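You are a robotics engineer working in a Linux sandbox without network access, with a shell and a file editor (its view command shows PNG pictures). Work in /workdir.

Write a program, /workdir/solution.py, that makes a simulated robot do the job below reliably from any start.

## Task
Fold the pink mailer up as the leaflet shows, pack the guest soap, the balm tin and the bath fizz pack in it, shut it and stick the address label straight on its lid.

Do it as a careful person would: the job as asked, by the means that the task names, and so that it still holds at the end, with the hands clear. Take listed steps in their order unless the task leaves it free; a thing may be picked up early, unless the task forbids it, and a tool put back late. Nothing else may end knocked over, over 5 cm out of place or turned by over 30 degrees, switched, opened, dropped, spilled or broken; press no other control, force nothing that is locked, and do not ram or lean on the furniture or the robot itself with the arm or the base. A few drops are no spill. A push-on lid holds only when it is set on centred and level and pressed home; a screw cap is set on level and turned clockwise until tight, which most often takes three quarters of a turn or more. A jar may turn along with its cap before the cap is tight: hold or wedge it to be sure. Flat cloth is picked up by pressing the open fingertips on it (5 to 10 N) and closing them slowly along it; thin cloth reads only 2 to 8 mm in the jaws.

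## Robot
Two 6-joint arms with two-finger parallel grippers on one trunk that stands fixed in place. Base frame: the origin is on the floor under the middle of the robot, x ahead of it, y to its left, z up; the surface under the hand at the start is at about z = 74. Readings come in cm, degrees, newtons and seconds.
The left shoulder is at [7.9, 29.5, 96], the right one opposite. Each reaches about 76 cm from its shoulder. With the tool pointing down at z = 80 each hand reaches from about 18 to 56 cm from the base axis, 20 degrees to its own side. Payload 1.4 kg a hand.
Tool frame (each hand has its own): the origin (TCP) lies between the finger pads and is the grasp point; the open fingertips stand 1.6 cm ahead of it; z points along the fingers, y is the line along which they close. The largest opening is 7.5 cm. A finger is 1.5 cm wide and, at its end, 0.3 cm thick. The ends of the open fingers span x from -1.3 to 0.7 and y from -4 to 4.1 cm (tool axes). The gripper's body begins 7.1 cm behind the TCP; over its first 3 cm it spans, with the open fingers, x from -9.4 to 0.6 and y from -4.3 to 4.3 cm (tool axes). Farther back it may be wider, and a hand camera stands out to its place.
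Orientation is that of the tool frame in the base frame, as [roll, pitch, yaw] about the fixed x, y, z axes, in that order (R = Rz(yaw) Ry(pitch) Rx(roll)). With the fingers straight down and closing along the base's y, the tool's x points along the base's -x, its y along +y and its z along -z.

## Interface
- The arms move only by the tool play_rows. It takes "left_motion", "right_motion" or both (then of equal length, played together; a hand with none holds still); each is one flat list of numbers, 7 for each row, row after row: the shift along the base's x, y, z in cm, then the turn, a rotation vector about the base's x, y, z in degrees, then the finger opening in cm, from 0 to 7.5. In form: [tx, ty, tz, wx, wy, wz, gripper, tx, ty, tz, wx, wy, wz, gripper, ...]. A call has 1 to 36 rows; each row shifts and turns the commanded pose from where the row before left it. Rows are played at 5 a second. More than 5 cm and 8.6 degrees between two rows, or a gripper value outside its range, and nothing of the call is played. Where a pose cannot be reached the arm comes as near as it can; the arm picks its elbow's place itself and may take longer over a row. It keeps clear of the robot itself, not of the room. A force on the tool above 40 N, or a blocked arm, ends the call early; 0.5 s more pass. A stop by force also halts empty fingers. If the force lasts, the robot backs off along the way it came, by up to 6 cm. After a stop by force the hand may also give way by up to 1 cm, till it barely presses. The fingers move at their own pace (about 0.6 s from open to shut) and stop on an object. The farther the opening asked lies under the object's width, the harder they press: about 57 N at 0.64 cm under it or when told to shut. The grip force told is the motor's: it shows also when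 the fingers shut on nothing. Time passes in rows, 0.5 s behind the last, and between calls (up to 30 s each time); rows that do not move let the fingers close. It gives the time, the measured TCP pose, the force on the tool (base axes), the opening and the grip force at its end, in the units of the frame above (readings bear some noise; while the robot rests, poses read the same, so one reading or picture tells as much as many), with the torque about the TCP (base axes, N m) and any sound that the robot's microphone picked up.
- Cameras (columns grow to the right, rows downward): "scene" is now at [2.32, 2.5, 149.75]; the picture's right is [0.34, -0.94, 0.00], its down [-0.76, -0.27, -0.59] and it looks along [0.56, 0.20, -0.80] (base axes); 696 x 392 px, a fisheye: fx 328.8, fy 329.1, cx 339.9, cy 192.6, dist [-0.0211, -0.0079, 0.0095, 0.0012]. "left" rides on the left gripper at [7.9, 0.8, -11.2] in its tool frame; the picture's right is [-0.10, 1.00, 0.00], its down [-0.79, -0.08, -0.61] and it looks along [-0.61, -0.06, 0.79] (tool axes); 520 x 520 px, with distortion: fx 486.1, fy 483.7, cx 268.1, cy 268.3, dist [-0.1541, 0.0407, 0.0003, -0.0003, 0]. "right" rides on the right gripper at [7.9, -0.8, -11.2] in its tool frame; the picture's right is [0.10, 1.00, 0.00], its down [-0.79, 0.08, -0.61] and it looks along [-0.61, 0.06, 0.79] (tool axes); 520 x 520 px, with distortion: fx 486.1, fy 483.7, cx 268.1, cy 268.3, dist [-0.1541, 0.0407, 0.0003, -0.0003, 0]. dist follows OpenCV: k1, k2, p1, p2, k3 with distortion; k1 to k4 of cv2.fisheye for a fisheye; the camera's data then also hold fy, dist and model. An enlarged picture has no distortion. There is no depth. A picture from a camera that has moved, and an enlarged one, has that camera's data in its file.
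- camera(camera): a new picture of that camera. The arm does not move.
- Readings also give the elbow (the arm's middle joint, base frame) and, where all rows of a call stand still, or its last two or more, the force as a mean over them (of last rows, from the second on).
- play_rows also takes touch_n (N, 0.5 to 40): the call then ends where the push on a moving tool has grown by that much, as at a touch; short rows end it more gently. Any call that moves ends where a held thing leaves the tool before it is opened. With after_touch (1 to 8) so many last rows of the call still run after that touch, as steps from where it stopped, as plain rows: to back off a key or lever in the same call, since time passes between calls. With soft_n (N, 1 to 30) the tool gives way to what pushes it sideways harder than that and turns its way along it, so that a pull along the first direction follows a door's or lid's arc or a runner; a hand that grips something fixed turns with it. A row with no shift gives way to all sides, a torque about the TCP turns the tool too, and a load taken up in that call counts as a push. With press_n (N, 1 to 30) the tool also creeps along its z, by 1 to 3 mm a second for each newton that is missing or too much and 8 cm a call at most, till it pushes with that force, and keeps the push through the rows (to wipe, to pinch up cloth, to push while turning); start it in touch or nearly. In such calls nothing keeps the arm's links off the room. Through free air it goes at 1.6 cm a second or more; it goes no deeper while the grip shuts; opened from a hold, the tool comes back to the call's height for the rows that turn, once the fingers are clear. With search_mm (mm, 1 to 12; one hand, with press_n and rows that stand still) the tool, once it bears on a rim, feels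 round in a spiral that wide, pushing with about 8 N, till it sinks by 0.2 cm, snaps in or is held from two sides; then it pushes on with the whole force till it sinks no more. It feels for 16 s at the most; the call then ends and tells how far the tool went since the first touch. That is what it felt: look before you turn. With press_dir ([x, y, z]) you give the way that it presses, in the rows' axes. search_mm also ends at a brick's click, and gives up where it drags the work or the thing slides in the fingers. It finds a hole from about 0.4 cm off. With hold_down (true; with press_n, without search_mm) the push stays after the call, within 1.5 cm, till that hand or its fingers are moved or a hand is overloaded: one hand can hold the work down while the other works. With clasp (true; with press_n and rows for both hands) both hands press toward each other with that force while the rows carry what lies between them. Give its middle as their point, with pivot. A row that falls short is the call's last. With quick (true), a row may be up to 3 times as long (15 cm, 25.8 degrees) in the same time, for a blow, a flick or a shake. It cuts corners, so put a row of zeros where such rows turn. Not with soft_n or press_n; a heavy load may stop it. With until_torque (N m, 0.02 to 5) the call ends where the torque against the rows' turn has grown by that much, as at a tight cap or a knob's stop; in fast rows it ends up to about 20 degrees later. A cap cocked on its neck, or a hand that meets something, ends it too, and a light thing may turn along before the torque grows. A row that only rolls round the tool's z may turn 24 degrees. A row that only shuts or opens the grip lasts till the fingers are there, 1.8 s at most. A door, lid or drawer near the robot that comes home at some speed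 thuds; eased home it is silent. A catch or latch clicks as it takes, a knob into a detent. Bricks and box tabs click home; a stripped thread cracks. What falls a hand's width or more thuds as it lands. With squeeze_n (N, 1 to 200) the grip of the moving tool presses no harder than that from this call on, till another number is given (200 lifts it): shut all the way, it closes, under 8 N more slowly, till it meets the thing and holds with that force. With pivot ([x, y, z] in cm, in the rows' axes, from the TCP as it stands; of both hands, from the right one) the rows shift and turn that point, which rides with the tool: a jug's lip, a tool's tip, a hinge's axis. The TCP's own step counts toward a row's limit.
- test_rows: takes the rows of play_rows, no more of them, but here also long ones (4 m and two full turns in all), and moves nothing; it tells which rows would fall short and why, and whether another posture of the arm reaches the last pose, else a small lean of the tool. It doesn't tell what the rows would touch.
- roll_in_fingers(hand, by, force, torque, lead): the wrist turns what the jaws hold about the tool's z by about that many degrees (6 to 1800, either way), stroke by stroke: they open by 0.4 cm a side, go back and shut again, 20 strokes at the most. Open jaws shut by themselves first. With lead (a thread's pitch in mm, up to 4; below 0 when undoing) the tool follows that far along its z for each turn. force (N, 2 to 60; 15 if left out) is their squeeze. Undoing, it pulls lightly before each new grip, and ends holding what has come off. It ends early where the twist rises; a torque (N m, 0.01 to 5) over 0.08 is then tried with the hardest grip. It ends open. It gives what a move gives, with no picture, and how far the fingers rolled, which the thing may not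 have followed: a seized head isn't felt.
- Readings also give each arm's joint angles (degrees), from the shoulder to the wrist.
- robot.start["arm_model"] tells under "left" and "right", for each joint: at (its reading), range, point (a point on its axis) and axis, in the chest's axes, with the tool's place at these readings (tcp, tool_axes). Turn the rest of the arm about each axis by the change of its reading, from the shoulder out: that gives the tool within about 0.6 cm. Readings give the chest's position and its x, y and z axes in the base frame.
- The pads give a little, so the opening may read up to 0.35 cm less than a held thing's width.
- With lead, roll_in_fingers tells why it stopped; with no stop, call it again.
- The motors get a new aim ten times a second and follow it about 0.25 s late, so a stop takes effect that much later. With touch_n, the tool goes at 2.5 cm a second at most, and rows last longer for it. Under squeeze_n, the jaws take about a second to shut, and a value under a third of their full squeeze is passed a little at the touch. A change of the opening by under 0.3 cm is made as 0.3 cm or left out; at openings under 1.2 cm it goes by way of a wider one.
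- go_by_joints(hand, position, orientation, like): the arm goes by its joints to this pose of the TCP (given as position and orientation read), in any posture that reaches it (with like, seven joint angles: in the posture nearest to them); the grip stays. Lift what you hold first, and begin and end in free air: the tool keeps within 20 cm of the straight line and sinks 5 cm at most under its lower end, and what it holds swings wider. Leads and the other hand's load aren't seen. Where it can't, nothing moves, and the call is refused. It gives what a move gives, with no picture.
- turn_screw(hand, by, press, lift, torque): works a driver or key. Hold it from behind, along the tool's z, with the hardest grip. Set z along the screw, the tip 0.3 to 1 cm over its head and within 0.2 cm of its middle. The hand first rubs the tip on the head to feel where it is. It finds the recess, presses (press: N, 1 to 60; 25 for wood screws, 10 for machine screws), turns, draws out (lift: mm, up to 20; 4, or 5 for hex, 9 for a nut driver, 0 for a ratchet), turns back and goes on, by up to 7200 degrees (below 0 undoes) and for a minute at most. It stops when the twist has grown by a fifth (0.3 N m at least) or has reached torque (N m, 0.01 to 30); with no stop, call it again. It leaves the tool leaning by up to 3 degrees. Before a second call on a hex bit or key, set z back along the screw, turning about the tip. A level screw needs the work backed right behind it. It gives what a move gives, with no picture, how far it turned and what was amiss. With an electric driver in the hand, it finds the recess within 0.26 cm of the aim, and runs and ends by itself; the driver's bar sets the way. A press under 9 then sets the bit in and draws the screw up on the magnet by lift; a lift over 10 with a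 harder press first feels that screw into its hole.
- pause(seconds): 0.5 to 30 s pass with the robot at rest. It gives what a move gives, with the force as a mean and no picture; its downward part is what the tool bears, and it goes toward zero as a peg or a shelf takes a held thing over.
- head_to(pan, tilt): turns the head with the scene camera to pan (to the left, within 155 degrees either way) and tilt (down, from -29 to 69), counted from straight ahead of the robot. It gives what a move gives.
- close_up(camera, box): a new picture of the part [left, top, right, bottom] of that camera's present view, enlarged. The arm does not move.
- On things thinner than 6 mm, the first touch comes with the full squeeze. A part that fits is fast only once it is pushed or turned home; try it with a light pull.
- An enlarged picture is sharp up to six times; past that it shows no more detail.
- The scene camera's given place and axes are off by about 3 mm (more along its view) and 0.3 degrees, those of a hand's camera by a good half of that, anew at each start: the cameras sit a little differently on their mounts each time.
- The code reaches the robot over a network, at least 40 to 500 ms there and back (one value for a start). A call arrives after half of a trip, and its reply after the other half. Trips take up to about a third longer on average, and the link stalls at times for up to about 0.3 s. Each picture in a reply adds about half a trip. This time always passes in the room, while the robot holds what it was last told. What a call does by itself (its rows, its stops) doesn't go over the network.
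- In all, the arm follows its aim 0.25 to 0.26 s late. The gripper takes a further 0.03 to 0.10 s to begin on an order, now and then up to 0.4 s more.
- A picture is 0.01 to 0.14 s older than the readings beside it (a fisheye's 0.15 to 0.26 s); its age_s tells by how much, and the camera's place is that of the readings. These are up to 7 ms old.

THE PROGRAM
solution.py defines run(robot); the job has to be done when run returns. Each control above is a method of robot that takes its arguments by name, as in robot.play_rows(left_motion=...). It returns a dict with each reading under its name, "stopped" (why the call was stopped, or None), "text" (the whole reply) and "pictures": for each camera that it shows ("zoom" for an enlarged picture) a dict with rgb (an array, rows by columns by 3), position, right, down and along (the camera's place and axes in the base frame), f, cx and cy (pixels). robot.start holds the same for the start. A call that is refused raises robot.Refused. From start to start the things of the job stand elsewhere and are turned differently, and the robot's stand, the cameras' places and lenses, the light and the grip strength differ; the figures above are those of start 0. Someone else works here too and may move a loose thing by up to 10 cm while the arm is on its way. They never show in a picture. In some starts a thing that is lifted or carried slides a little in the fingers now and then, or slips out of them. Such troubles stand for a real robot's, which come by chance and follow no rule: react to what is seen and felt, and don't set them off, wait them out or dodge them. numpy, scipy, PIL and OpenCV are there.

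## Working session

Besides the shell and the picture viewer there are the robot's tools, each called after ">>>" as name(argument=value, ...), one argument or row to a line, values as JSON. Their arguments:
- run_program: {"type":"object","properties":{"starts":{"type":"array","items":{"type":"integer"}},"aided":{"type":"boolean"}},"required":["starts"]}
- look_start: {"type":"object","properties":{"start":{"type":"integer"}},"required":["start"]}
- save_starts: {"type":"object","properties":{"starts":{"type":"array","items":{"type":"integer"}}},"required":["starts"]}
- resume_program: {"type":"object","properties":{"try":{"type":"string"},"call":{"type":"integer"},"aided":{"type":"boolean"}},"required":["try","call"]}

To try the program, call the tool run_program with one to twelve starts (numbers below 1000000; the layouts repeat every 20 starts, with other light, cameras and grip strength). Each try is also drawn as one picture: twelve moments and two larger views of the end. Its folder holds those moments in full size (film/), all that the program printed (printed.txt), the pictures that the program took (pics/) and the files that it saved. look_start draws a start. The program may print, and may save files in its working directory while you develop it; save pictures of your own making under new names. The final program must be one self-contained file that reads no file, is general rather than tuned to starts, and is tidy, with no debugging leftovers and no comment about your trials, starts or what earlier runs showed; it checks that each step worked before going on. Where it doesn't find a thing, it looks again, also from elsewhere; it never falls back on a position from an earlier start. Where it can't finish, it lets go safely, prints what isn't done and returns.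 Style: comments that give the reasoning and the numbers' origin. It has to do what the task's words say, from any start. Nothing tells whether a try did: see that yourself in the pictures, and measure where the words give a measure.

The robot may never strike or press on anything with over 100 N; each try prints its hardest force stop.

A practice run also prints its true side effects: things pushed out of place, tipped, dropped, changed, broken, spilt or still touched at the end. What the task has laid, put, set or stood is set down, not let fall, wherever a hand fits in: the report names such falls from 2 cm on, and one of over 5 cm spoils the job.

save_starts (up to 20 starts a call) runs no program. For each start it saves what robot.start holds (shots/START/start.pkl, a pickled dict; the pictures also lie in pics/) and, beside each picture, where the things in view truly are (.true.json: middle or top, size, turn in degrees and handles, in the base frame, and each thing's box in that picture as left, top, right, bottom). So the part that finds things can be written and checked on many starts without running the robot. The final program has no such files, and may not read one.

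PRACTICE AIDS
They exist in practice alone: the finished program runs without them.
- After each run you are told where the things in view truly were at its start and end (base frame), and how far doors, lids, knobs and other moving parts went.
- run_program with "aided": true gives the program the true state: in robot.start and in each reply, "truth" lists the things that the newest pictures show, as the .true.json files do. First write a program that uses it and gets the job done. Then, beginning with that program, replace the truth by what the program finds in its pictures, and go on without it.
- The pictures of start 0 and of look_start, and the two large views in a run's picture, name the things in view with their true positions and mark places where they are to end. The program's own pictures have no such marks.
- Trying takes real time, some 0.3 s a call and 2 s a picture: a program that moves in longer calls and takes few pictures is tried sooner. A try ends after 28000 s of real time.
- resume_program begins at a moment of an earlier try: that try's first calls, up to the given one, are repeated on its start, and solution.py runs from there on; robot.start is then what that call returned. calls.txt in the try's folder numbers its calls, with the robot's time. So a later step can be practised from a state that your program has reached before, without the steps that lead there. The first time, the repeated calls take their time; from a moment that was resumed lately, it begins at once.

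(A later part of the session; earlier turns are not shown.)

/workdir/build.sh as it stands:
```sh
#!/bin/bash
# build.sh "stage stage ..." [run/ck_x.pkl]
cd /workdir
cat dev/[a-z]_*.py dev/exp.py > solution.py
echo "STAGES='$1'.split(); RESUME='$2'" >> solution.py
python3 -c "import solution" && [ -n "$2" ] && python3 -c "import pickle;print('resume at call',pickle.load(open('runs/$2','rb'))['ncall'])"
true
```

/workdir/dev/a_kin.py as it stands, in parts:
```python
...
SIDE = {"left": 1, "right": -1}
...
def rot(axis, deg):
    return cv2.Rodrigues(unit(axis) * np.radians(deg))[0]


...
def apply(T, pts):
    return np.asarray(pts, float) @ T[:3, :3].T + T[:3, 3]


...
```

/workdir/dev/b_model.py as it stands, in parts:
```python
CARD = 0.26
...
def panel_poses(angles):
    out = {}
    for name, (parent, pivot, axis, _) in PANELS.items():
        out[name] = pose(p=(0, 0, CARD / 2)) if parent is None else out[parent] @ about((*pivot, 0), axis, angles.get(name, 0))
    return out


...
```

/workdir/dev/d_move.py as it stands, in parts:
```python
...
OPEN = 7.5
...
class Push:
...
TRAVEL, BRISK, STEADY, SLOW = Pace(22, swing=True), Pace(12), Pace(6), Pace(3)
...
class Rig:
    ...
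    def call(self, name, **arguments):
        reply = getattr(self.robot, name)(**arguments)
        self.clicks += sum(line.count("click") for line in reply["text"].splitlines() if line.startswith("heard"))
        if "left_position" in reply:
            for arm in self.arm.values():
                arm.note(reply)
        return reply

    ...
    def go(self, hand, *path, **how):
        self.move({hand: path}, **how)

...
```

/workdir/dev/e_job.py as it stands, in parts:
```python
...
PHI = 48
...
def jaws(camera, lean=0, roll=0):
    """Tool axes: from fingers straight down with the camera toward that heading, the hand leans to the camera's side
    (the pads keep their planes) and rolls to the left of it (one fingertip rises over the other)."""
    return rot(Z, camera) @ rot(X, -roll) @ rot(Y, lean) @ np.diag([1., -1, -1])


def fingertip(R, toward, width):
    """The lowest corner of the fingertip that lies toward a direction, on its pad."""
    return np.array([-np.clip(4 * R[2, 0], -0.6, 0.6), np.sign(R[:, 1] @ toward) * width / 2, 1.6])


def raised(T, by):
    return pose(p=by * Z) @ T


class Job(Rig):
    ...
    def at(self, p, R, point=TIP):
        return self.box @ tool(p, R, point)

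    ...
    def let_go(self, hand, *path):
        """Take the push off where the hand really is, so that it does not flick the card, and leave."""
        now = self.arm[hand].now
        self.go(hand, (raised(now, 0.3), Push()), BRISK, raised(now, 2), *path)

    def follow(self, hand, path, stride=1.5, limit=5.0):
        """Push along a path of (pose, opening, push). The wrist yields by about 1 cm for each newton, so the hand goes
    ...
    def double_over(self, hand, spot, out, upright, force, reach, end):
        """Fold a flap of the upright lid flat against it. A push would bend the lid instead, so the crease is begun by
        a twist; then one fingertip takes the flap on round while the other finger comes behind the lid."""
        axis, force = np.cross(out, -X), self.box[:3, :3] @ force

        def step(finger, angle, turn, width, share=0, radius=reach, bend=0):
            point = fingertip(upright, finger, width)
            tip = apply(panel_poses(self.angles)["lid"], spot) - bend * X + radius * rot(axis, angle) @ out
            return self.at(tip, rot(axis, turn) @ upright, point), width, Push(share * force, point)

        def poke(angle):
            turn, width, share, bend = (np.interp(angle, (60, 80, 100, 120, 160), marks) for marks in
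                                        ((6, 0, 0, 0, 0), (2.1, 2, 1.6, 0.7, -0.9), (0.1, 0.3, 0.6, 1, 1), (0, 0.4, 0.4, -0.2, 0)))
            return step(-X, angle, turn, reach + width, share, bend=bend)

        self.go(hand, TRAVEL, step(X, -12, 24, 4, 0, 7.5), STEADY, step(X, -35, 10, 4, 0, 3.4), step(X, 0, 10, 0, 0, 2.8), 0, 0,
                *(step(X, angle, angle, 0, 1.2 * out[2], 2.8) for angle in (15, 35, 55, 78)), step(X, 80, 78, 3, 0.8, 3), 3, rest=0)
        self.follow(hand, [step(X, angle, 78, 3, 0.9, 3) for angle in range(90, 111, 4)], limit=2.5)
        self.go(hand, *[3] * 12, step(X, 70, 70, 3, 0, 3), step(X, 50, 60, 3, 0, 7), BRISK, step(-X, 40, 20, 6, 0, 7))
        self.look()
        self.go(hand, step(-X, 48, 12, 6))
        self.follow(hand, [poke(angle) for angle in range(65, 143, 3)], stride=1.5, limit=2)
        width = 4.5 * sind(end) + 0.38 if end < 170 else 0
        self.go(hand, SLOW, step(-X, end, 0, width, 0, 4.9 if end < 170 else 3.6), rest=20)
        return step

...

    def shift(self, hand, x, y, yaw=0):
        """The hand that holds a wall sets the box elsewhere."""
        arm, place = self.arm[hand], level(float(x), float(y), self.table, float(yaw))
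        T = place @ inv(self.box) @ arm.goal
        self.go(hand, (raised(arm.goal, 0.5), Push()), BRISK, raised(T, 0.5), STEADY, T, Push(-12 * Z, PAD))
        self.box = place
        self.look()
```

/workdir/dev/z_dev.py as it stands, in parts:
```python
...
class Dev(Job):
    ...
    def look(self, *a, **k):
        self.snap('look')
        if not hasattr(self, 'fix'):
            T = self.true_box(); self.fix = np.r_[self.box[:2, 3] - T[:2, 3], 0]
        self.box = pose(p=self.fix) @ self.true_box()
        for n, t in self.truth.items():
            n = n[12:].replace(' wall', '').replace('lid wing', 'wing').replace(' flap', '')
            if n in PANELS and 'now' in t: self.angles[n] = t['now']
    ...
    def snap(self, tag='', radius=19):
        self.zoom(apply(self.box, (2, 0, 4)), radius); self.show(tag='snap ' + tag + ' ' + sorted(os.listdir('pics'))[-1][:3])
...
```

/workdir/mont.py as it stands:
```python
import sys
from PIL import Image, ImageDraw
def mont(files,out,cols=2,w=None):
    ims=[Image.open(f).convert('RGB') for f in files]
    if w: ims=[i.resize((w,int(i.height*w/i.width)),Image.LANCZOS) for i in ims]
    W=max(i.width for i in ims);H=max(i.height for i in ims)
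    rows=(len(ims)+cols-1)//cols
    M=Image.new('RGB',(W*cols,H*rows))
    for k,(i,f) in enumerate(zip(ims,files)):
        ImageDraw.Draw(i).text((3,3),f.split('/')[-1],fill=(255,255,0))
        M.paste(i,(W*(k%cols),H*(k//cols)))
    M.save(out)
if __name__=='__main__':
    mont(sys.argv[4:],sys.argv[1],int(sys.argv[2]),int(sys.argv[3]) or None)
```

```bash
cd /workdir && cut -c1-250 runs/088_start11/log.txt | head; tail -22 runs/087_start11/log.txt | sed -E "s/ ([LR]([BF]e|[iot]))[=~]-?[0-9]+//g" | cut -c1-200; ls runs/088_start11/film runs/088_start11/pics; ls runs/087_start11/pics | tail -4; python3 mont.py pics/m.png 3 440 $(ls runs/087_start11/pics/*.png | sort -V | tail -2) $(ls runs/088_start11/pics/*.png | sort -V | head -1) $(ls runs/088_start11/film/* | sort -V | head -3)
```

```text
287 l[-20.2 49. 22.3] e[-0.1 -0.1 -0.1] r[0 0 0] f[-0. -0.1 2.1] w4.0/0 box[0.9 0.4 0.1] -5/0 B~91 F~89 LBe~90 LFe~90 Li~98 Lw~89 Lo~90 Lt~81 Lid~90 RBe~90 RFe=90 Ri~96 Rw=88 Ro~90 Rt=83 tuck flap~98
{'name': 'address label', 'centre': [50.7, -42.9, 81.5], 'size': [6.0, 9.0, 0.0], 'yaw': -78.0, 'tilt': 0, 'foot_top_z': [81.4, 81.6], 'at': 291}
[('label feeder', {'name': 'label feeder', 'centre': [54.4, -42.2, 77.7], 'size': [12.0, 11.8, 7.5], 'yaw': -78.0, 'tilt': 0, 'foot_top_z': [74.0, 81.5], 'at': 291}), ('gift board', {'name': 'gift board', 'centre': [51.6, 29.7, 74.4], 'size': [12.0, 
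293 r[ 1.8 -32.3 11.6] e[0.1 0.2 0. ] r[0 0 0] f[ 0.3 -0.7 -0.9] w7.4/0 box[0.9 0.4 0.1] -5/0 B=90 F=89 LBe~90 LFe~90 Li~98 Lw~89 Lo~90 Lt~81 Lid=54 RBe~90 RFe=90 Ri=96 Rw=88 Ro=90 Rt=83 tuck flap=102
296 r[ -1.9 -37.2 11.7] e[0.1 0. 0.2] r[0 0 0] f[-1.2 -0.4 1.3] w7.4/0 box[0.9 0.4 0.1] -5/0 B=90 F=89 LBe~90 LFe~90 Li~98 Lw~89 Lo~90 Lt~81 Lid=54 RBe~90 RFe~90 Ri~96 Rw~88 Ro~90 Rt=83 tuck flap=102
== x_label done: call 297 t 631.5
258 l[ 1.3 -0.1 21.9] e[-0.2 -0.1 0.1] r[ 0 -1 0] f[-0.8 1.4 0.8] w6.0/0 box[ 1.1 -0.3 0.1] -1/0 B=90 F=89 Lw=88 Rw=83 tuck flap=66
259 snap look 321 box[ 1.1 -0.3 0.1] -1/0 B=90 F=89 Lw=88 Rw=83 tuck flap=66
260 l[ 2.5 -0. 18.9] e[-0.2 -0. 0.1] r[0 0 0] f[-0.5 1. 0.8] w6.0/0 box[ 0.4 -0.4 0.1] 0/0 B=90 F~89 Lw=88 Rw=83 tuck flap=66
261 l[ 2.3 -0. 18. ] e[ 0.2 -0. 0. ] r[ 0 -1 0] f[-1.1 1.5 0.9] w5.7/0 box[ 0.4 -0.4 0.1] 0/0 B=90 F~89 Lw=88 Lid=3 Rw=83 tuck flap=67
262 l[ 1.6 0.1 16.6] e[0.2 0.1 0.1] r[ 0 -1 0] f[-0.1 0.1 -1.7] w5.4/0 box[ 0.4 -0.4 0.1] 0/0 B=90 F=89 Lw=88 Lid=6 Rw=83 tuck flap=83
263 l[ 1.6 0.2 15.2] e[-0.3 0.2 -0.1] r[0 1 0] f[ 1. -0.2 -3.4] w4.7/1 box[ 0.4 -0.4 0.1] 0/0 B=90 F=89 Lw=88 Lid=4 Rw=83 tuck flap=110
264 l[ 2.1 0.4 13.5] e[-0.6 0.4 -0.7] r[1 1 0] f[ 1. 0.3 -3.2] w4.0/1 box[ 0.4 -0.4 0.1] 0/0 B=90 F=89 Lw=88 Rw=83 tuck flap=132
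265 l[ 2.6 0.3 13.3] e[-0.6 0.3 -0.4] r[1 1 0] f[ 1.2 -0.2 -3.1] w3.6/0 box[ 0.4 -0.4 0.1] 0/0 B=90 F=89 Lw=88 Rw=83 tuck flap=139
266 l[ 5. -0. 13.4] e[ 0.1 -0. 0.5] r[-1 0 -1] f[ 0.4 -0.9 -1.9] w0.6/55 box[ 0.2 -0.3 0.1] 0/0 B=90 F~89 Lw=88 Rw=83 tuck flap=172
== fold_tuck done: call 266 t 592.1
== x_v_zoom done: call 266 t 592.1
268 l[-0.7 -0. 10.1] e[-0.5 -0. -0.4] r[ 0 1 -1] f[ 2.7 -1.8 -6.2] w0.6/55 box[ 0.5 -0.4 0.1] -1/0 B=91 F=89 Lw=88 Lid=51 Rw=88 tuck flap=172
270 l[-2.1 0.6 9. ] e[-0.4 0.6 -1.6] r[2 2 0] f[-0.8 0.3 -1.4] w2.9/2 box[-0.2 0.1 0.1] -1/0 B=92 F=89 Lw=88 Lid=64 Rw=88 tuck flap=138
272 l[-2.6 0.6 7.9] e[-0.2 0.6 -0.6] r[1 1 1] f[ 2.6 -2.7 -3.6] w2.9/0 box[-0.2 0. 0.1] -1/0 B=91 F=90 Lw=88 Lid=72 Rw=88 tuck flap=138
274 l[-2.5 0.5 7.6] e[-0.1 0.5 -0.6] r[1 1 1] f[-0.1 -0.6 -2.7] w3.4/2 box[-0.4 -0.1 0.1] -1/0 B~91 F=90 Lw=88 Lid=74 Rw=88 tuck flap=125
276 l[-2.5 0.5 7.3] e[ 0.1 0.5 -0.4] r[1 0 1] f[-1.5 0.7 -1.5] w4.0/1 box[-0.4 -0.1 0.1] -1/0 B~91 F=90 Lw=88 Lid=76 Rw=88 tuck flap=103
278 l[-3. 0. 6.2] e[-0. 0. 0.6] r[-1 0 0] f[ 4.3 -4.8 -9.1] w4.0/0 box[-0.4 -0.1 0.1] -1/0 B~91 F=90 Lw=89 Lid=85 Rw=89 tuck flap=99
280 l[-3.6 0.3 5. ] e[-0.6 0.3 -0.6] r[0 1 0] f[ 1.6 -1.3 -11.1] w4.0/2 box[-0.4 -0.1 0.1] -1/0 B~91 F=89 Lw=89 Lid=91 Rw=89 tuck flap=98
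282 l[-3.8 0.4 4.7] e[-0.8 0.4 -0.9] r[1 2 0] f[ 1.8 -1.6 -17.2] w4.0/3
284 l[-5.6 0. 12.5] e[ 0.2 -0. 0.2] r[0 0 0] f[ 0.7 -1.3 -1.5] w4.0/0 box[-0.4 -0.1 0.1] -1/0 B~91 F=89 Lw=89 Lid=90 Rw=89 tuck flap=98
285 snap look 348 box[-0.4 -0.1 0.1] -1/0 B~91 F=89 Lw=89 Lid=90 Rw=89 tuck flap=98
== close done: call 285 t 612.7
runs/088_start11/film:
00_518s.png
01_518s.png
02_546s.png
03_546s.png
04_580s.png
05_580s.png
06_613s.png
07_613s.png
08_622s.png
09_622s.png
10_632s.png
11_632s.png

runs/088_start11/pics:
349_zoom.json
349_zoom.png
351_zoom.json
351_zoom.png
354_scene.json
354_scene.png
355_zoom.json
355_zoom.png
357_zoom.json
357_zoom.png
358_right.json
358_right.png
360_zoom.json
360_zoom.png
361_right.json
361_right.png
347_zoom.json
347_zoom.png
348_zoom.json
348_zoom.png
```

View /workdir/pics/m.png

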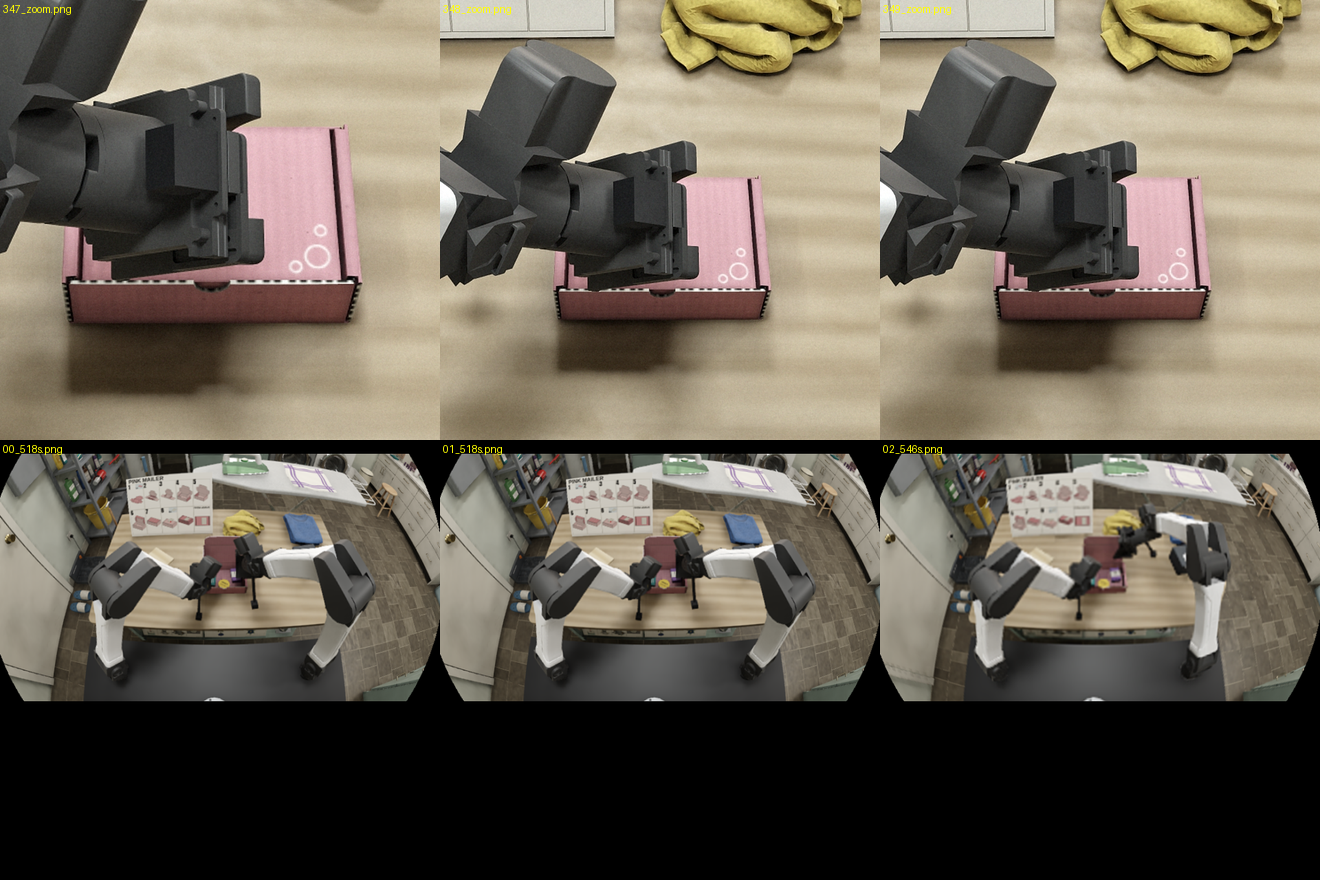

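```bash
cd /workdir && cat >> dev/exp.py <<'E'
def x_wait(j,n=5,dt=2):
    for _ in range(int(n)): j.call('pause',seconds=float(dt)); j.snap('wait',14)
E
./build.sh "x_q x_wait:6:2" 087_start11/ck_close.pkl
```

```text
resume at call 285
```

>>> resume_program(
  try="087_start11",
  call=285,
  aided=true,
)

```text
start 11: the program ran to its end; ended at 629 s after 12 calls; force stops 0; side effects: none; picture: runs/089_start11/film.png
truly, at the start (base frame, cm): pink mailer middle [33.3, 1.5, 74.1], turned -95.0 degrees; guest soap middle [45.3, 34.4, 75.9], turned -127.0 degrees; pink mailer inside top [33.7, 1.5, 74.3], turned -95.0 degrees; balm tin middle [51.6, 29.7, 75.8], turned -127.0 degrees; bath fizz pack middle [57.8, 25.0, 76.0], turned -127.0 degrees; address label middle [50.7, -42.9, 81.5], turned -78.0 degrees; pink mailer right outer wall middle [32.3, -9.9, 74.1], turned to -0.0 degrees (shut 90.0, open 0.0); pink mailer right wall top middle [32.1, -12.9, 74.1], turned to 0.0 degrees (shut 90.0, open 0.0); pink mailer right inner wall middle [31.8, -15.8, 74.1], turned to 0.0 degrees (shut 90.0, open 0.0); pink mailer right front ear middle [24.2, -8.7, 74.1], turned to -0.0 degrees (shut 90.0, open 0.0); pink mailer right back ear middle [40.5, -10.1, 74.1], turned to 0.0 degrees (shut 90.0, open 0.0); pink mailer front wall middle [25.1, 2.3, 74.1], turned to -0.0 degrees (shut 90.0, open 0.0); pink mailer back wall middle [41.6, 0.8, 74.1], turned to -0.0 degrees (shut 90.0, open 0.0); pink mailer right lid wing middle [49.0, -9.5, 74.1], turned to 0.0 degrees (shut 90.0, open 0.0); pink mailer lid middle [49.7, 0.1, 74.1], turned to -0.0 degrees (shut 90.0, open 0.0); pink mailer left outer wall middle [34.3, 13.0,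 74.1], turned to -0.0 degrees (shut 90.0, open 0.0)
truly, at the end (base frame, cm): pink mailer middle [45.5, -3.5, 74.1], turned -90.0 degrees; balm tin middle [43.4, -3.6, 75.3], turned -123.0 degrees; bath fizz pack middle [46.4, 1.2, 75.5], turned -179.0 degrees; address label middle [50.7, -42.9, 81.5], turned -78.0 degrees; pink mailer tuck flap middle [41.1, -3.5, 83.3], turned to 102.4 degrees (shut 90.0, open 0.0); pink mailer lid middle [46.5, -3.5, 82.4], turned to 55.8 degrees (shut 90.0, open 0.0); pink mailer front wall middle [39.8, -3.5, 76.8], turned to 89.4 degrees (shut 90.0, open 0.0); pink mailer left lid wing middle [45.3, 4.2, 80.9], turned to 88.9 degrees (shut 90.0, open 0.0); pink mailer right lid wing middle [45.3, -11.3, 80.9], turned to 87.7 degrees (shut 90.0, open 0.0); pink mailer left wall top middle [45.6, 5.0, 79.5], turned to 81.3 degrees (shut 90.0, open 0.0); pink mailer left front ear middle [42.4, 5.0, 76.7], turned to 89.5 degrees (shut 90.0, open 0.0); pink mailer right wall top middle [45.5, -12.0, 79.5], turned to 82.8 degrees (shut 90.0, open 0.0); pink mailer left inner wall middle [45.6, 4.6, 77.0], turned to 97.8 degrees (shut 90.0, open 0.0); pink mailer left outer wall middle [45.6, 5.3, 76.8], turned to 89.5 degrees (shut 90.0, open 0.0); pink mailer right front ear middle [42.3, -12.0, 76.7], turned to 89.5 degrees (shut 90.0, open 0.0); pink mailer right inner wall middle [45.5, -11.7, 76.9], turned to 96.4 degrees (shut 90.0, open 0.0)
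truly, parts that move: pink mailer right outer wall turns from 90 (shut) to 0 (open) degrees: -0 at the start, -0 to 89.5 on the way, 89.5 at the end; pink mailer right wall top turns from 90 (shut) to 0 (open) degrees: 0 at the start, 0 to 82.8 on the way, 82.8 at the end; pink mailer right inner wall turns from 90 (shut) to 0 (open) degrees: 0 at the start, 0 to 96.4 on the way, 96.4 at the end; pink mailer right front ear turns from 90 (shut) to 0 (open) degrees: -0 at the start, -0 to 89.5 on the way, 89.5 at the end; pink mailer right back ear turns from 90 (shut) to 0 (open) degrees: 0 at the start, 0 to 0 on the way, 0 at the end; pink mailer front wall turns from 90 (shut) to 0 (open) degrees: -0 at the start, -0 to 89.4 on the way, 89.4 at the end; pink mailer back wall turns from 90 (shut) to 0 (open) degrees: -0 at the start, -0 to 91.3 on the way, 91.2 at the end; pink mailer right lid wing turns from 90 (shut) to 0 (open) degrees: 0 at the start, 0 to 88.8 on the way, 87.7 at the end
```

```bash
cd /workdir && ./L 6 3 360 20 '[LR]([BF]e|[iot])'
```

```text
runs/089_start11
287 snap wait 352 box[ 0.4 -0.4 0.1] 0/0 B~91 F=89 Lw=89 Lid=56 Rw=88 tuck flap=102
289 snap wait 354 box[ 0.4 -0.4 0.1] 0/0 B~91 F=89 Lw=89 Lid=56 Rw=88 tuck flap=102
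291 snap wait 356 box[ 0.4 -0.4 0.1] 0/0 B~91 F=89 Lw=89 Lid=56 Rw=88 tuck flap=102
293 snap wait 358 box[ 0.4 -0.4 0.1] 0/0 B~91 F=89 Lw=89 Lid=56 Rw=88 tuck flap=102
295 snap wait 360 box[ 0.4 -0.4 0.1] 0/0 B~91 F=89 Lw=89 Lid=56 Rw=88 tuck flap=102
297 snap wait 362 box[ 0.4 -0.4 0.1] 0/0 B~91 F=89 Lw=89 Lid=56 Rw=88 tuck flap=102
== x_wait_6_2 done: call 297 t 628.8
```

View /workdir/pics/m.png

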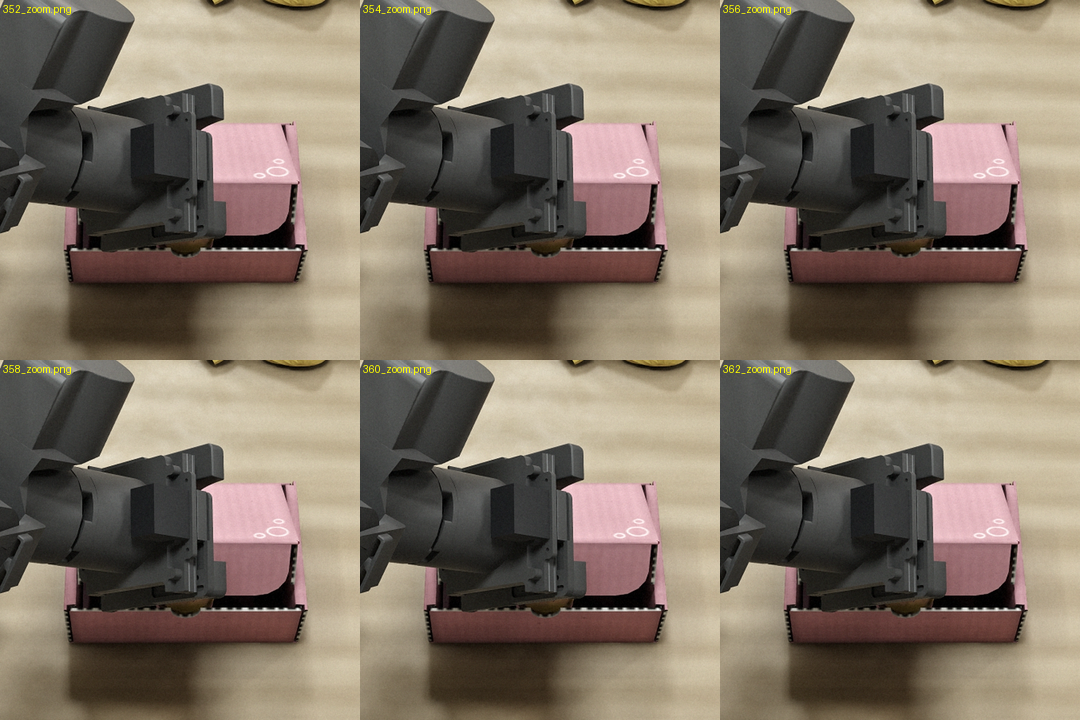

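```bash
cd /workdir && python3 - <<'E'
s=open('dev/e_job.py').read()
a=s.index("        self.follow(hand, [poke(angle) for angle in range(65, 143, 3)]"); b=s.index("    def shift(")
s=s[:a]+'''        self.follow(hand, [poke(angle) for angle in range(65, end, 3)], stride=1.5, limit=2)
        return step

    def fold_wing(self, hand):
        s = SIDE[hand]
        step = self.double_over(hand, (17.2, s * 7.7, 0), s * Y, jaws(s * 90, 58), (0.5, -3.2 * s, 0), 2.9, 143)
        self.go(hand, SLOW, step(-X, 147, 0, 2.83, 0, 4.9), rest=20)
        self.go(hand, step(-X, 125, 0, OPEN, 0, 7.3), OPEN, BRISK, step(-X, 55, 0, OPEN, 0, 7.3))
        self.angles[hand + " wing"] = 90
        self.look()

    def fold_tuck(self, hand="left"):
        self.double_over(hand, (21.96, 0, 0), Z, jaws(SIDE[hand] * 90, PHI), (0.9, 0, -4.5), 3.6, 127)
        self.angles["tuck"] = 125

    def close(self, hand="left"):
        upright = jaws(SIDE[hand] * 90, PHI)

        def step(lid, lean, inset, width, along, across):
            R, F = rot(-Y, lean) @ upright, panel_poses({"back": 90, "lid": lid})["lid"]
            point = fingertip(upright, X, width)
            return self.at(apply(F, (21.96 - inset, 0, -CARD / 2)), R, point), width, Push((self.box @ F)[:3, :3] @ (-along, 0, across), point)

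        self.go(hand, SLOW, step(5, 0, 2, 3.2, 3.3, 1))
        self.go(hand, *(step(lid, lid, 2, 3.2, 3, 2.2) for lid in np.linspace(10, 30, 3)))
        self.go(hand, *(step(lid, lid, 2, 3.2, 3, 2.2) for lid in np.linspace(40, 56, 3)))
        self.go(hand, SLOW, step(63, 59, 2.2, 3.2, 2, 2.5), step(70, 62, 2.4, 3.2, 1, 2.8))
        self.go(hand, SLOW, step(72, 45, 2.4, 3.8, 0.5, 3))
        self.go(hand, SLOW, step(75, 25, 2.4, 4, 0.5, 3))
        self.go(hand, SLOW, step(90, 25, 2.4, 4, 0, 4))
        self.go(hand, SLOW, step(90, 25, 2.4, 4, 0, 10))
        self.go(hand, SLOW, step(90, 25, 2.4, 4, 0, 16))
        self.let_go(hand, raised(self.arm[hand].now, 12))
        self.angles.update(lid=90, tuck=90)
        self.look()

'''+s[b:]
open('dev/e_job.py','w').write(s)
E
./B "x_v fold_tuck x_v:zoom close x_q x_wait:3:4" 087_start11/ck_x_park.pkl
```

```text
   route left 2.3 0.2
(40.2, -1, 3) x_v t=557 
   fold_tuck t=584 card=-0.6[6, 4]@262
   x_v:zoom t=584 
   close t=606 cmd trunk=2.8[12]@266 trunk=4.2[12]@266 card=-0.5[2, 3]@263
   x_q t=606 
   x_wait:3:4 t=606 
resume at call 252
```

>>> resume_program(
  try="087_start11",
  call=252,
  aided=true,
)

```text
start 11: the program ran to its end; ended at 625 s after 45 calls; force stops 0; side effects: none; picture: runs/090_start11/film.png
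truly, at the start (base frame, cm): pink mailer middle [33.3, 1.5, 74.1], turned -95.0 degrees; guest soap middle [45.3, 34.4, 75.9], turned -127.0 degrees; pink mailer inside top [33.7, 1.5, 74.3], turned -95.0 degrees; balm tin middle [51.6, 29.7, 75.8], turned -127.0 degrees; bath fizz pack middle [57.8, 25.0, 76.0], turned -127.0 degrees; address label middle [50.7, -42.9, 81.5], turned -78.0 degrees; pink mailer right outer wall middle [32.3, -9.9, 74.1], turned to -0.0 degrees (shut 90.0, open 0.0); pink mailer right wall top middle [32.1, -12.9, 74.1], turned to 0.0 degrees (shut 90.0, open 0.0); pink mailer right inner wall middle [31.8, -15.8, 74.1], turned to 0.0 degrees (shut 90.0, open 0.0); pink mailer right front ear middle [24.2, -8.7, 74.1], turned to -0.0 degrees (shut 90.0, open 0.0); pink mailer right back ear middle [40.5, -10.1, 74.1], turned to 0.0 degrees (shut 90.0, open 0.0); pink mailer front wall middle [25.1, 2.3, 74.1], turned to -0.0 degrees (shut 90.0, open 0.0); pink mailer back wall middle [41.6, 0.8, 74.1], turned to -0.0 degrees (shut 90.0, open 0.0); pink mailer right lid wing middle [49.0, -9.5, 74.1], turned to 0.0 degrees (shut 90.0, open 0.0); pink mailer lid middle [49.7, 0.1, 74.1], turned to -0.0 degrees (shut 90.0, open 0.0); pink mailer left outer wall middle [34.3, 13.0, 74.1], turned to -0.0 degrees (shut 90.0, open 0.0)
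truly, at the end (base frame, cm): pink mailer middle [44.5, -3.3, 74.1], turned -90.0 degrees; guest soap middle [46.2, -8.5, 75.4], turned -177.0 degrees; pink mailer inside top [44.9, -3.3, 74.3], turned -90.0 degrees; balm tin middle [41.4, -3.3, 75.3], turned -121.0 degrees; bath fizz pack middle [45.5, 1.6, 75.5], turned 179.0 degrees; address label middle [50.7, -42.9, 81.5], turned -78.0 degrees; pink mailer tuck flap middle [41.6, -3.3, 87.1], turned to 84.8 degrees (shut 90.0, open 0.0); pink mailer lid middle [46.8, -3.3, 83.9], turned to 35.5 degrees (shut 90.0, open 0.0); pink mailer left lid wing middle [45.2, 4.4, 82.8], turned to 88.5 degrees (shut 90.0, open 0.0); pink mailer right lid wing middle [45.2, -11.2, 82.9], turned to 85.0 degrees (shut 90.0, open 0.0); pink mailer left wall top middle [44.4, 5.2, 79.5], turned to 81.3 degrees (shut 90.0, open 0.0); pink mailer front wall middle [38.8, -3.3, 76.8], turned to 89.9 degrees (shut 90.0, open 0.0); pink mailer right wall top middle [44.5, -11.8, 79.5], turned to 82.8 degrees (shut 90.0, open 0.0); pink mailer left inner wall middle [44.4, 4.8, 77.0], turned to 97.8 degrees (shut 90.0, open 0.0); pink mailer left front ear middle [41.3, 5.2, 76.7], turned to 89.5 degrees (shut 90.0, open 0.0); pink mailer back wall middle [50.1, -3.3, 76.8], turned to 90.7 degrees (shut 90.0, open 0.0)
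truly, parts that move: pink mailer right outer wall turns from 90 (shut) to 0 (open) degrees: -0 at the start, -0 to 89.5 on the way, 89.5 at the end; pink mailer right wall top turns from 90 (shut) to 0 (open) degrees: 0 at the start, 0 to 82.8 on the way, 82.8 at the end; pink mailer right inner wall turns from 90 (shut) to 0 (open) degrees: 0 at the start, 0 to 96.4 on the way, 96.4 at the end; pink mailer right front ear turns from 90 (shut) to 0 (open) degrees: -0 at the start, -0 to 89.5 on the way, 89.5 at the end; pink mailer right back ear turns from 90 (shut) to 0 (open) degrees: 0 at the start, 0 to 0 on the way, 0 at the end; pink mailer front wall turns from 90 (shut) to 0 (open) degrees: -0 at the start, -0 to 89.9 on the way, 89.9 at the end; pink mailer back wall turns from 90 (shut) to 0 (open) degrees: -0 at the start, -0 to 91.5 on the way, 90.7 at the end; pink mailer right lid wing turns from 90 (shut) to 0 (open) degrees: 0 at the start, 0 to 147.5 on the way, 85 at the end
```

```bash
cd /workdir && ./L 12 4 320 30 '[LR]([BF]e|[iot])'
```

```text
runs/090_start11
255 l[ 2.8 -0. 17. ] e[-0.2 -0. 0.5] f[ 4.4 -2.6 -5.2] w3.0/3 box[ 1. -0.2 0.1] -1/0 B=90 F=89 Lw=88 Lid=4 Rw=83 tuck flap=77
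256 l[ 3.3 0.1 16.5] e[0.1 0.1 1.1] f[ 3. -2.1 -6. ] w3.0/2 box[ 1. -0.2 0.2] -1/0 B=90 F=89 Lw=88 Rw=83 tuck flap=84
257 l[ 3.2 0. 15.6] e[0.1 0. 0.2] f[ 1.8 -0.7 -6.5] w3.0/2 box[ 1. -0.2 0.1] -1/0 B=90 F=89 Lw=88 Rw=83 tuck flap=108
258 l[ 1.4 -0.1 22. ] e[-0.1 -0.1 0.2] f[-0.8 1.5 1.1] w6.0/0 box[ 1. -0.2 0.1] -2/0 B=90 F=89 Lw=88 Rw=83 tuck flap=56
259 snap look 322 box[ 1. -0.2 0.1] -2/0 B=90 F=89 Lw=88 Rw=83 tuck flap=56
260 l[ 3.2 -0.2 19.1] e[-0.1 -0.2 0.2] f[-0.5 1. 0.8] w6.0/0 box[ 0.4 -0.4 0.1] 0/0 B=90 F~89 Lw=88 Rw=83 tuck flap=56
261 l[ 2.9 -0.1 18.1] e[ 0.3 -0.1 0.2] f[-1.1 1.3 0.2] w5.7/0 box[ 0.4 -0.4 0.1] 0/0 B=90 F~89 Lw=88 Rw=83 tuck flap=64
262 l[ 2.3 0.1 16.6] e[0.4 0.1 0.1] f[-0.6 0.7 -1.2] w5.4/0 box[ 0.4 -0.4 0.1] 0/0 B=90 F~89 Lw=88 Lid=6 Rw=83 tuck flap=82
263 l[ 2. 0.1 14.5] e[-0.5 0.1 -0.7] f[ 0.9 0.4 -2.9] w4.7/1 box[ 0.4 -0.4 0.1] 0/0 B=90 F=89 Lw=88 Rw=83 tuck flap=120
264 l[ 2.5 0.3 13.7] e[-0.7 0.3 -0.7] f[ 1.1 0.4 -2.9] w4.1/0 box[ 0.4 -0.4 0.1] 0/0 B=90 F=89 Lw=88 Rw=83 tuck flap=131
== fold_tuck done: call 264 t 585.4
266 l[ 4.6 0.5 12.7] e[-0.4 0.5 -1.7] f[-1.3 0.8 -0.3] w3.3/4 box[-0.3 0. 0.1] 1/0 B=91 F=89 Lw=88 Lid=4 Rw=83 tuck flap=140
268 l[ 0.2 0.8 11.6] e[-1.1 0.8 -1.7] f[ 1.1 -1.3 -3.6] w3.2/2 box[-2.3 0.4 0.1] 0/0 B=92 F=89 Lw=88 Lid=24 Rw=83 tuck flap=141
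270 l[-2.1 0.6 9.3] e[-0.3 0.6 -1.2] f[ 2.4 -1.4 -3.2] w3.2/3 box[-2.3 0.4 0.1] 0/0 B=91 F=89 Lw=88 Lid=52 Rw=88 tuck flap=141
272 l[-2.4 0.4 8.3] e[-0. 0.4 -0.2] f[ 1.6 -1.8 -3.8] w3.2/2 box[-2.2 0.3 0.1] 0/0 B=91 F=90 Lw=88 Lid=61 Rw=88 tuck flap=141
274 l[-1.6 0. 9.3] e[0.9 0. 1.1] f[-0. -1.5 -4.9] w3.8/8 box[-2.2 0. 0.1] 0/0 B=91 F=90 Lw=88 Lid=47 Rw=87 tuck flap=130
276 l[-0.4 0. 10.3] e[2.3 0. 2.5] f[-2.3 -1. -5.2] w3.9/9 box[-2.2 0. 0.1] 0/0 B=91 F=90 Lw=88 Lid=33 Rw=84 tuck flap=130
278 l[ 0.6 -0.1 9.8] e[ 3.6 -0.1 4.2] f[-0.2 -3.8 -9.6] w3.9/8 box[-2. 0. 1.5] 0/14 B=90 F=90 Lw=88 Lid=54 Rw=88 tuck flap=132
280 l[ 0.3 -0.1 9.3] e[ 3.2 -0.1 3.7] f[ 0.1 -3.5 -14.6] w3.9/11 box[-1.9 -0.1 1.6] 0/15 B=90 F=90 Lw=88 Lid=56 Rw=88 tuck flap=132
282 l[-2. 0.3 6.1] e[1. 0.3 0.5] f[ -2.8 1.6 -14.1] w4.3/21 box[-1.2 0.1 0.1] 0/0 B=91 F=90 Lw=88 Lid=75 Rw=88 tuck flap=138
   !! 283 ['stopped in row 6 (left hand): the held thing left the tool; the commanded pose is now the measured one']
284 l[-3.1 -0.4 7.2] e[ 0.8 -0.2 -10.3] f[-37.3 39.6 24.2] w3.8/2 box[-1. -0.1 0.1] 1/0 B=91 F=90 Lw=88 Lid=65 Rw=88 tuck flap=137
288 l[-3.1 -0.4 7.4] e[ 0.9 -0.3 -10.1] f[-1.9 1.3 0.8] w3.9/1 r[-18.8 -39.3 22.7] e[-0. 0.1 0.3] r[0 0 0] f[ 0.1 -0.4 0.2] w7.4/0 box[-1. -0.1 0.1] 1/0 B=91 F=90 Lw=88 Lid=64 Rw=88 tuck flap=137
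290 l[-3.5 -0.2 17.9] e[ 0.4 -0. 0.4] f[-1.2 0.7 0.7] w3.8/0 box[-1.3 0. 0.1] 0/0 B=91 F=90 Lw=88 Lid=36 Rw=85 tuck flap=85
291 snap look 355 box[-1.3 0. 0.1] 0/0 B=91 F=90 Lw=88 Lid=36 Rw=85 tuck flap=85
== close done: call 291 t 611.1
293 snap wait 357 box[ 0.4 -0.4 0.1] 0/0 B=91 F=90 Lw=88 Lid=36 Rw=85 tuck flap=85
295 snap wait 359 box[ 0.4 -0.4 0.1] 0/0 B=91 F=90 Lw=88 Lid=36 Rw=85 tuck flap=85
297 snap wait 361 box[ 0.4 -0.4 0.1] 0/0 B=91 F=90 Lw=88 Lid=36 Rw=85 tuck flap=85
== x_wait_3_4 done: call 297 t 625.2
```

View /workdir/pics/m.png

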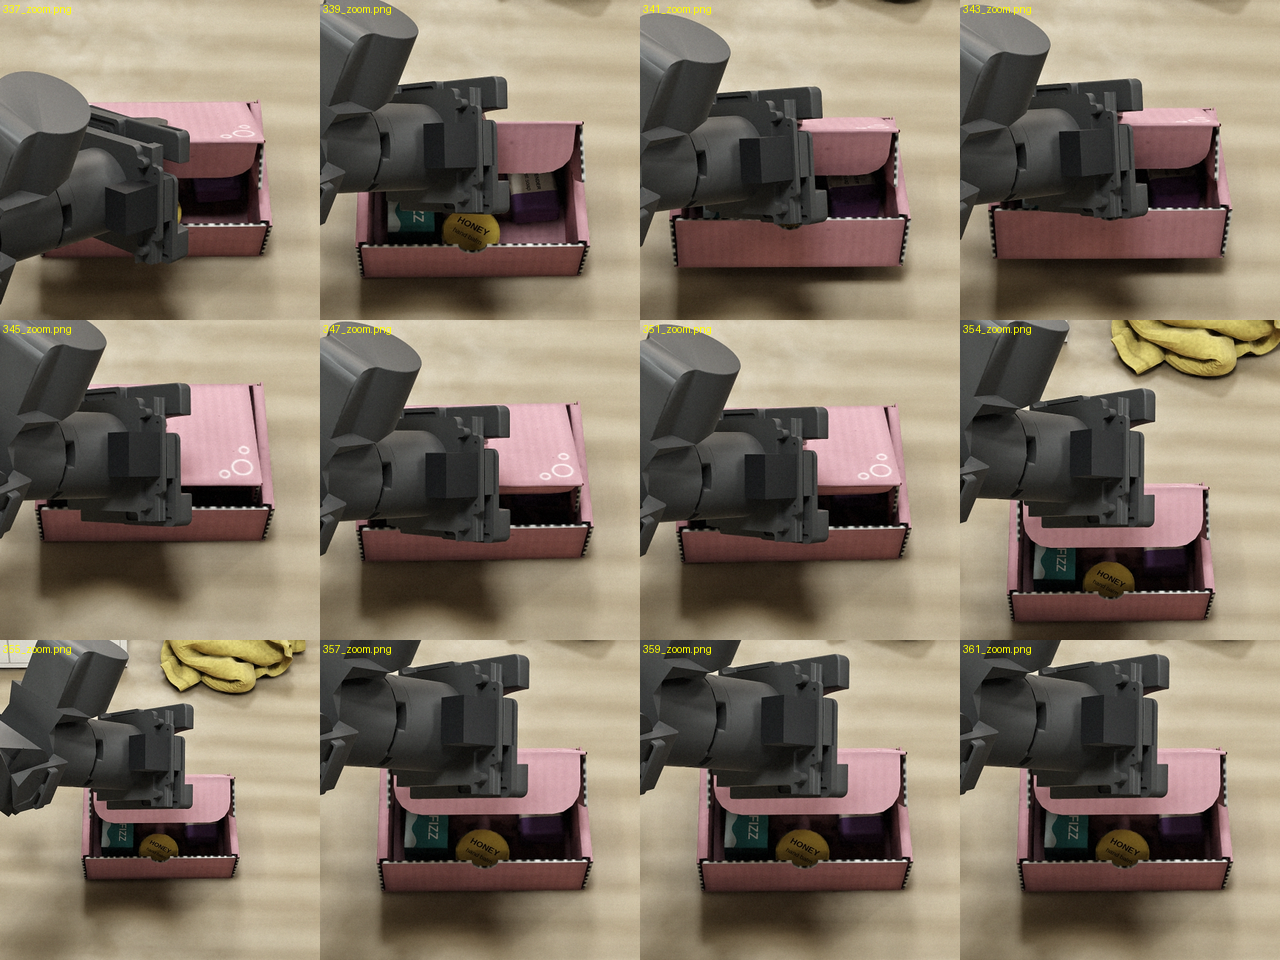

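```bash
cd /workdir && python3 - <<'E'
s=open('dev/e_job.py').read()
a=s.index("    def close("); b=s.index("    def shift(")
s=s[:a]+'''    def close(self, hand="left"):
        upright = jaws(SIDE[hand] * 90, PHI)

        def step(lid, lean, inset, width, force):
            R = rot(-Y, lean) @ upright
            point = fingertip(upright, X, width)
            return self.at(apply(panel_poses({"back": 90, "lid": lid})["lid"], (21.96 - inset, 0, -CARD / 2)), R, point), width, Push(-force * Z, point)

        self.go(hand, SLOW, step(5, 0, 2.4, 3.8, 2))
        self.go(hand, *(step(lid, lid, 2.4, 3.8, 3) for lid in np.linspace(10, 30, 3)))
        self.go(hand, *(step(lid, lid, 2.4, 3.8, 3) for lid in np.linspace(40, 56, 3)))
        self.go(hand, SLOW, step(63, 57, 2.4, 3.6, 3), step(71, 58, 2.4, 3.4, 3))
        self.go(hand, SLOW, step(73, 42, 2.4, 4.6, 3))
        self.go(hand, SLOW, step(75, 22, 2.4, 5, 3))
        self.go(hand, SLOW, step(90, 15, 2.4, 5, 4))
        self.go(hand, SLOW, step(90, 15, 2.4, 5, 10))
        self.go(hand, SLOW, step(90, 15, 2.4, 5, 16))
        self.let_go(hand, raised(self.arm[hand].now, 12))
        self.angles.update(lid=90, tuck=90)
        self.look()

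'''+s[b:]
open('dev/e_job.py','w').write(s)
E
./B "x_v:zoom close x_q x_wait:3:4" 090_start11/ck_fold_tuck.pkl
```

```text
(40.2, -1, 3) x_v:zoom t=585 
   close t=606 cmd trunk=4.4[12]@268 card=-0.9[2, 4]@265
   x_q t=606 
   x_wait:3:4 t=606 
resume at call 264
```

>>> resume_program(
  try="090_start11",
  call=264,
  aided=true,
)

```text
start 11: the program ran to its end; ended at 626 s after 33 calls; force stops 0; side effects: none; picture: runs/091_start11/film.png
truly, at the start (base frame, cm): pink mailer middle [33.3, 1.5, 74.1], turned -95.0 degrees; guest soap middle [45.3, 34.4, 75.9], turned -127.0 degrees; pink mailer inside top [33.7, 1.5, 74.3], turned -95.0 degrees; balm tin middle [51.6, 29.7, 75.8], turned -127.0 degrees; bath fizz pack middle [57.8, 25.0, 76.0], turned -127.0 degrees; address label middle [50.7, -42.9, 81.5], turned -78.0 degrees; pink mailer right outer wall middle [32.3, -9.9, 74.1], turned to -0.0 degrees (shut 90.0, open 0.0); pink mailer right wall top middle [32.1, -12.9, 74.1], turned to 0.0 degrees (shut 90.0, open 0.0); pink mailer right inner wall middle [31.8, -15.8, 74.1], turned to 0.0 degrees (shut 90.0, open 0.0); pink mailer right front ear middle [24.2, -8.7, 74.1], turned to -0.0 degrees (shut 90.0, open 0.0); pink mailer right back ear middle [40.5, -10.1, 74.1], turned to 0.0 degrees (shut 90.0, open 0.0); pink mailer front wall middle [25.1, 2.3, 74.1], turned to -0.0 degrees (shut 90.0, open 0.0); pink mailer back wall middle [41.6, 0.8, 74.1], turned to -0.0 degrees (shut 90.0, open 0.0); pink mailer right lid wing middle [49.0, -9.5, 74.1], turned to 0.0 degrees (shut 90.0, open 0.0); pink mailer lid middle [49.7, 0.1, 74.1], turned to -0.0 degrees (shut 90.0, open 0.0); pink mailer left outer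 wall middle [34.3, 13.0, 74.1], turned to -0.0 degrees (shut 90.0, open 0.0)
truly, at the end (base frame, cm): pink mailer middle [44.1, -4.0, 74.1], turned -92.0 degrees; guest soap middle [46.1, -9.2, 75.4], turned -178.0 degrees; pink mailer inside top [44.5, -4.0, 74.3], turned -92.0 degrees; balm tin middle [41.6, -3.9, 75.3], turned -122.0 degrees; bath fizz pack middle [45.5, 0.8, 75.5], turned 179.0 degrees; address label middle [50.7, -42.9, 81.5], turned -78.0 degrees; pink mailer tuck flap middle [43.3, -3.9, 89.8], turned to 61.7 degrees (shut 90.0, open 0.0); pink mailer lid middle [47.6, -4.1, 84.5], turned to 22.7 degrees (shut 90.0, open 0.0); pink mailer left lid wing middle [46.1, 3.7, 83.9], turned to 88.5 degrees (shut 90.0, open 0.0); pink mailer right lid wing middle [45.6, -12.0, 83.9], turned to 83.0 degrees (shut 90.0, open 0.0); pink mailer left wall top middle [44.4, 4.5, 79.5], turned to 81.3 degrees (shut 90.0, open 0.0); pink mailer right wall top middle [43.8, -12.5, 79.5], turned to 82.8 degrees (shut 90.0, open 0.0); pink mailer front wall middle [38.4, -3.8, 76.8], turned to 89.5 degrees (shut 90.0, open 0.0); pink mailer back wall middle [49.8, -4.1, 76.8], turned to 89.9 degrees (shut 90.0, open 0.0); pink mailer left inner wall middle [44.4, 4.2, 77.0], turned to 97.8 degrees (shut 90.0, open 0.0); pink mailer right inner wall middle [43.8, -12.1, 76.9], turned to 96.4 degrees (shut 90.0, open 0.0)
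truly, parts that move: pink mailer right outer wall turns from 90 (shut) to 0 (open) degrees: -0 at the start, -0 to -0 on the way, -0 at the end; pink mailer right wall top turns from 90 (shut) to 0 (open) degrees: 0 at the start, 0 to 82.8 on the way, 82.8 at the end; pink mailer right inner wall turns from 90 (shut) to 0 (open) degrees: 0 at the start, 0 to 96.4 on the way, 96.4 at the end; pink mailer right front ear turns from 90 (shut) to 0 (open) degrees: -0 at the start, -0 to -0 on the way, -0 at the end; pink mailer right back ear turns from 90 (shut) to 0 (open) degrees: 0 at the start, 0 to 0 on the way, 0 at the end; pink mailer front wall turns from 90 (shut) to 0 (open) degrees: -0 at the start, -0 to 89.5 on the way, 89.5 at the end; pink mailer back wall turns from 90 (shut) to 0 (open) degrees: -0 at the start, -0 to 91.5 on the way, 89.9 at the end; pink mailer right lid wing turns from 90 (shut) to 0 (open) degrees: 0 at the start, 0 to 87.8 on the way, 83 at the end
```

```bash
cd /workdir && ./L 12 4 280 30 '[LR]([BF]e|[iot])'
```

```text
runs/091_start11
266 l[ 5.1 0.4 12.8] e[ 0.1 0.4 -1.3] f[-1.1 0.7 0.2] w3.8/3 box[ 0. -0.2 0.1] 1/0 B=90 F=89 Lw=88 Rw=83 tuck flap=130
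268 l[ 1. 0.7 11.8] e[-0.5 0.7 -1.1] f[ 0.9 -1.3 -2.9] w3.8/2 box[-1.1 0.2 0.1] -1/0 B=92 F=89 Lw=88 Lid=26 Rw=83 tuck flap=130
270 l[-1.7 0.5 9.5] e[-0.3 0.5 -0.9] f[ 0.8 -1.1 -2.6] w3.8/3 box[-1.3 0.2 0.1] -1/0 B=91 F=89 Lw=88 Lid=54 Rw=88 tuck flap=130
272 l[-2.1 0.5 8.7] e[0.4 0.5 0.4] f[ 1. -2. -4.2] w3.5/6 box[-1.6 0.3 0.1] 0/0 B=91 F=89 Lw=88 Lid=58 Rw=88 tuck flap=136
274 l[-1.3 0.2 9.6] e[1.2 0.2 1.5] f[ 0.4 -2.1 -5.3] w4.6/5 box[-1.7 -0.1 0.1] 1/0 B=91 F=89 Lw~88 Lid=46 Rw=87 tuck flap=112
276 l[-0.3 -0.2 10.3] e[ 2.3 -0.2 2.5] f[-1.8 -0.8 -4.8] w5.1/10 box[-1.9 -0.3 0.1] 1/0 B=91 F=89 Lw~88 Lid=34 Rw=84 tuck flap=102
278 l[ 0.6 -1. 10.1] e[ 3.5 -1. 4.5] f[-3.7 1. -4.9] w5.3/21 box[-1.1 -0.9 0.2] -1/0 B=90 F=90 Lw=88 Lid=35 Rw=84 tuck flap=99
280 l[ 0.4 -1.1 9.8] e[ 3.3 -1.1 4.2] f[ -2.7 0.8 -10.5] w5.3/20 box[-1.1 -0.9 0.2] -2/0 B=90 F=90 Lw=88 Lid=36 Rw=85 tuck flap=99
282 l[-0. -0.9 8.9] e[ 2.9 -0.9 3.3] f[ -3. 1.7 -14.7] w5.3/20
   !! 283 ['stopped in row 11 (left hand): the held thing left the tool; the commanded pose is now the measured one']
284 l[-2. -0.9 12.2] e[ 0.5 0.4 -8.1] f[-25.8 28.6 21.9] w4.9/0 box[-1.7 -0.7 0.1] -2/0 B=90 F=90 Lw=88 Lid=25 Rw=83 tuck flap=77
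288 l[-2. -1.2 14.3] e[ 0.5 0.1 -6. ] f[-2.9 2.5 2.4] w4.9/0 r[-18.8 -39.4 22.7] e[-0. 0. 0.2] r[0 0 0] f[ 0.1 -0.1 -0.6] w7.4/0 box[-1.7 -0.7 0.1] -2/0 B=90 F=90 Lw=88 Lid=22 Rw=83 tuck flap=72
290 l[-2.1 -1.2 20.6] e[0.4 0.2 0.3] f[-1.6 0.9 0.9] w4.9/0 box[-1.7 -0.7 0.1] -2/0 B=90 F=90 Lw=88 Lid=23 Rw=83 tuck flap=62
291 snap look 356 box[-1.7 -0.7 0.1] -2/0 B=90 F=90 Lw=88 Lid=23 Rw=83 tuck flap=62
== close done: call 291 t 612.0
293 snap wait 358 box[ 0.5 -0.3 0.1] 0/0 B=90 F=90 Lw=88 Lid=23 Rw=83 tuck flap=62
295 snap wait 361 box[ 0.5 -0.3 0.1] 0/0 B=90 F=90 Lw=88 Lid=23 Rw=83 tuck flap=62
297 snap wait 363 box[ 0.5 -0.3 0.1] 0/0 B=90 F=90 Lw=88 Lid=23 Rw=83 tuck flap=62
== x_wait_3_4 done: call 297 t 626.3
```

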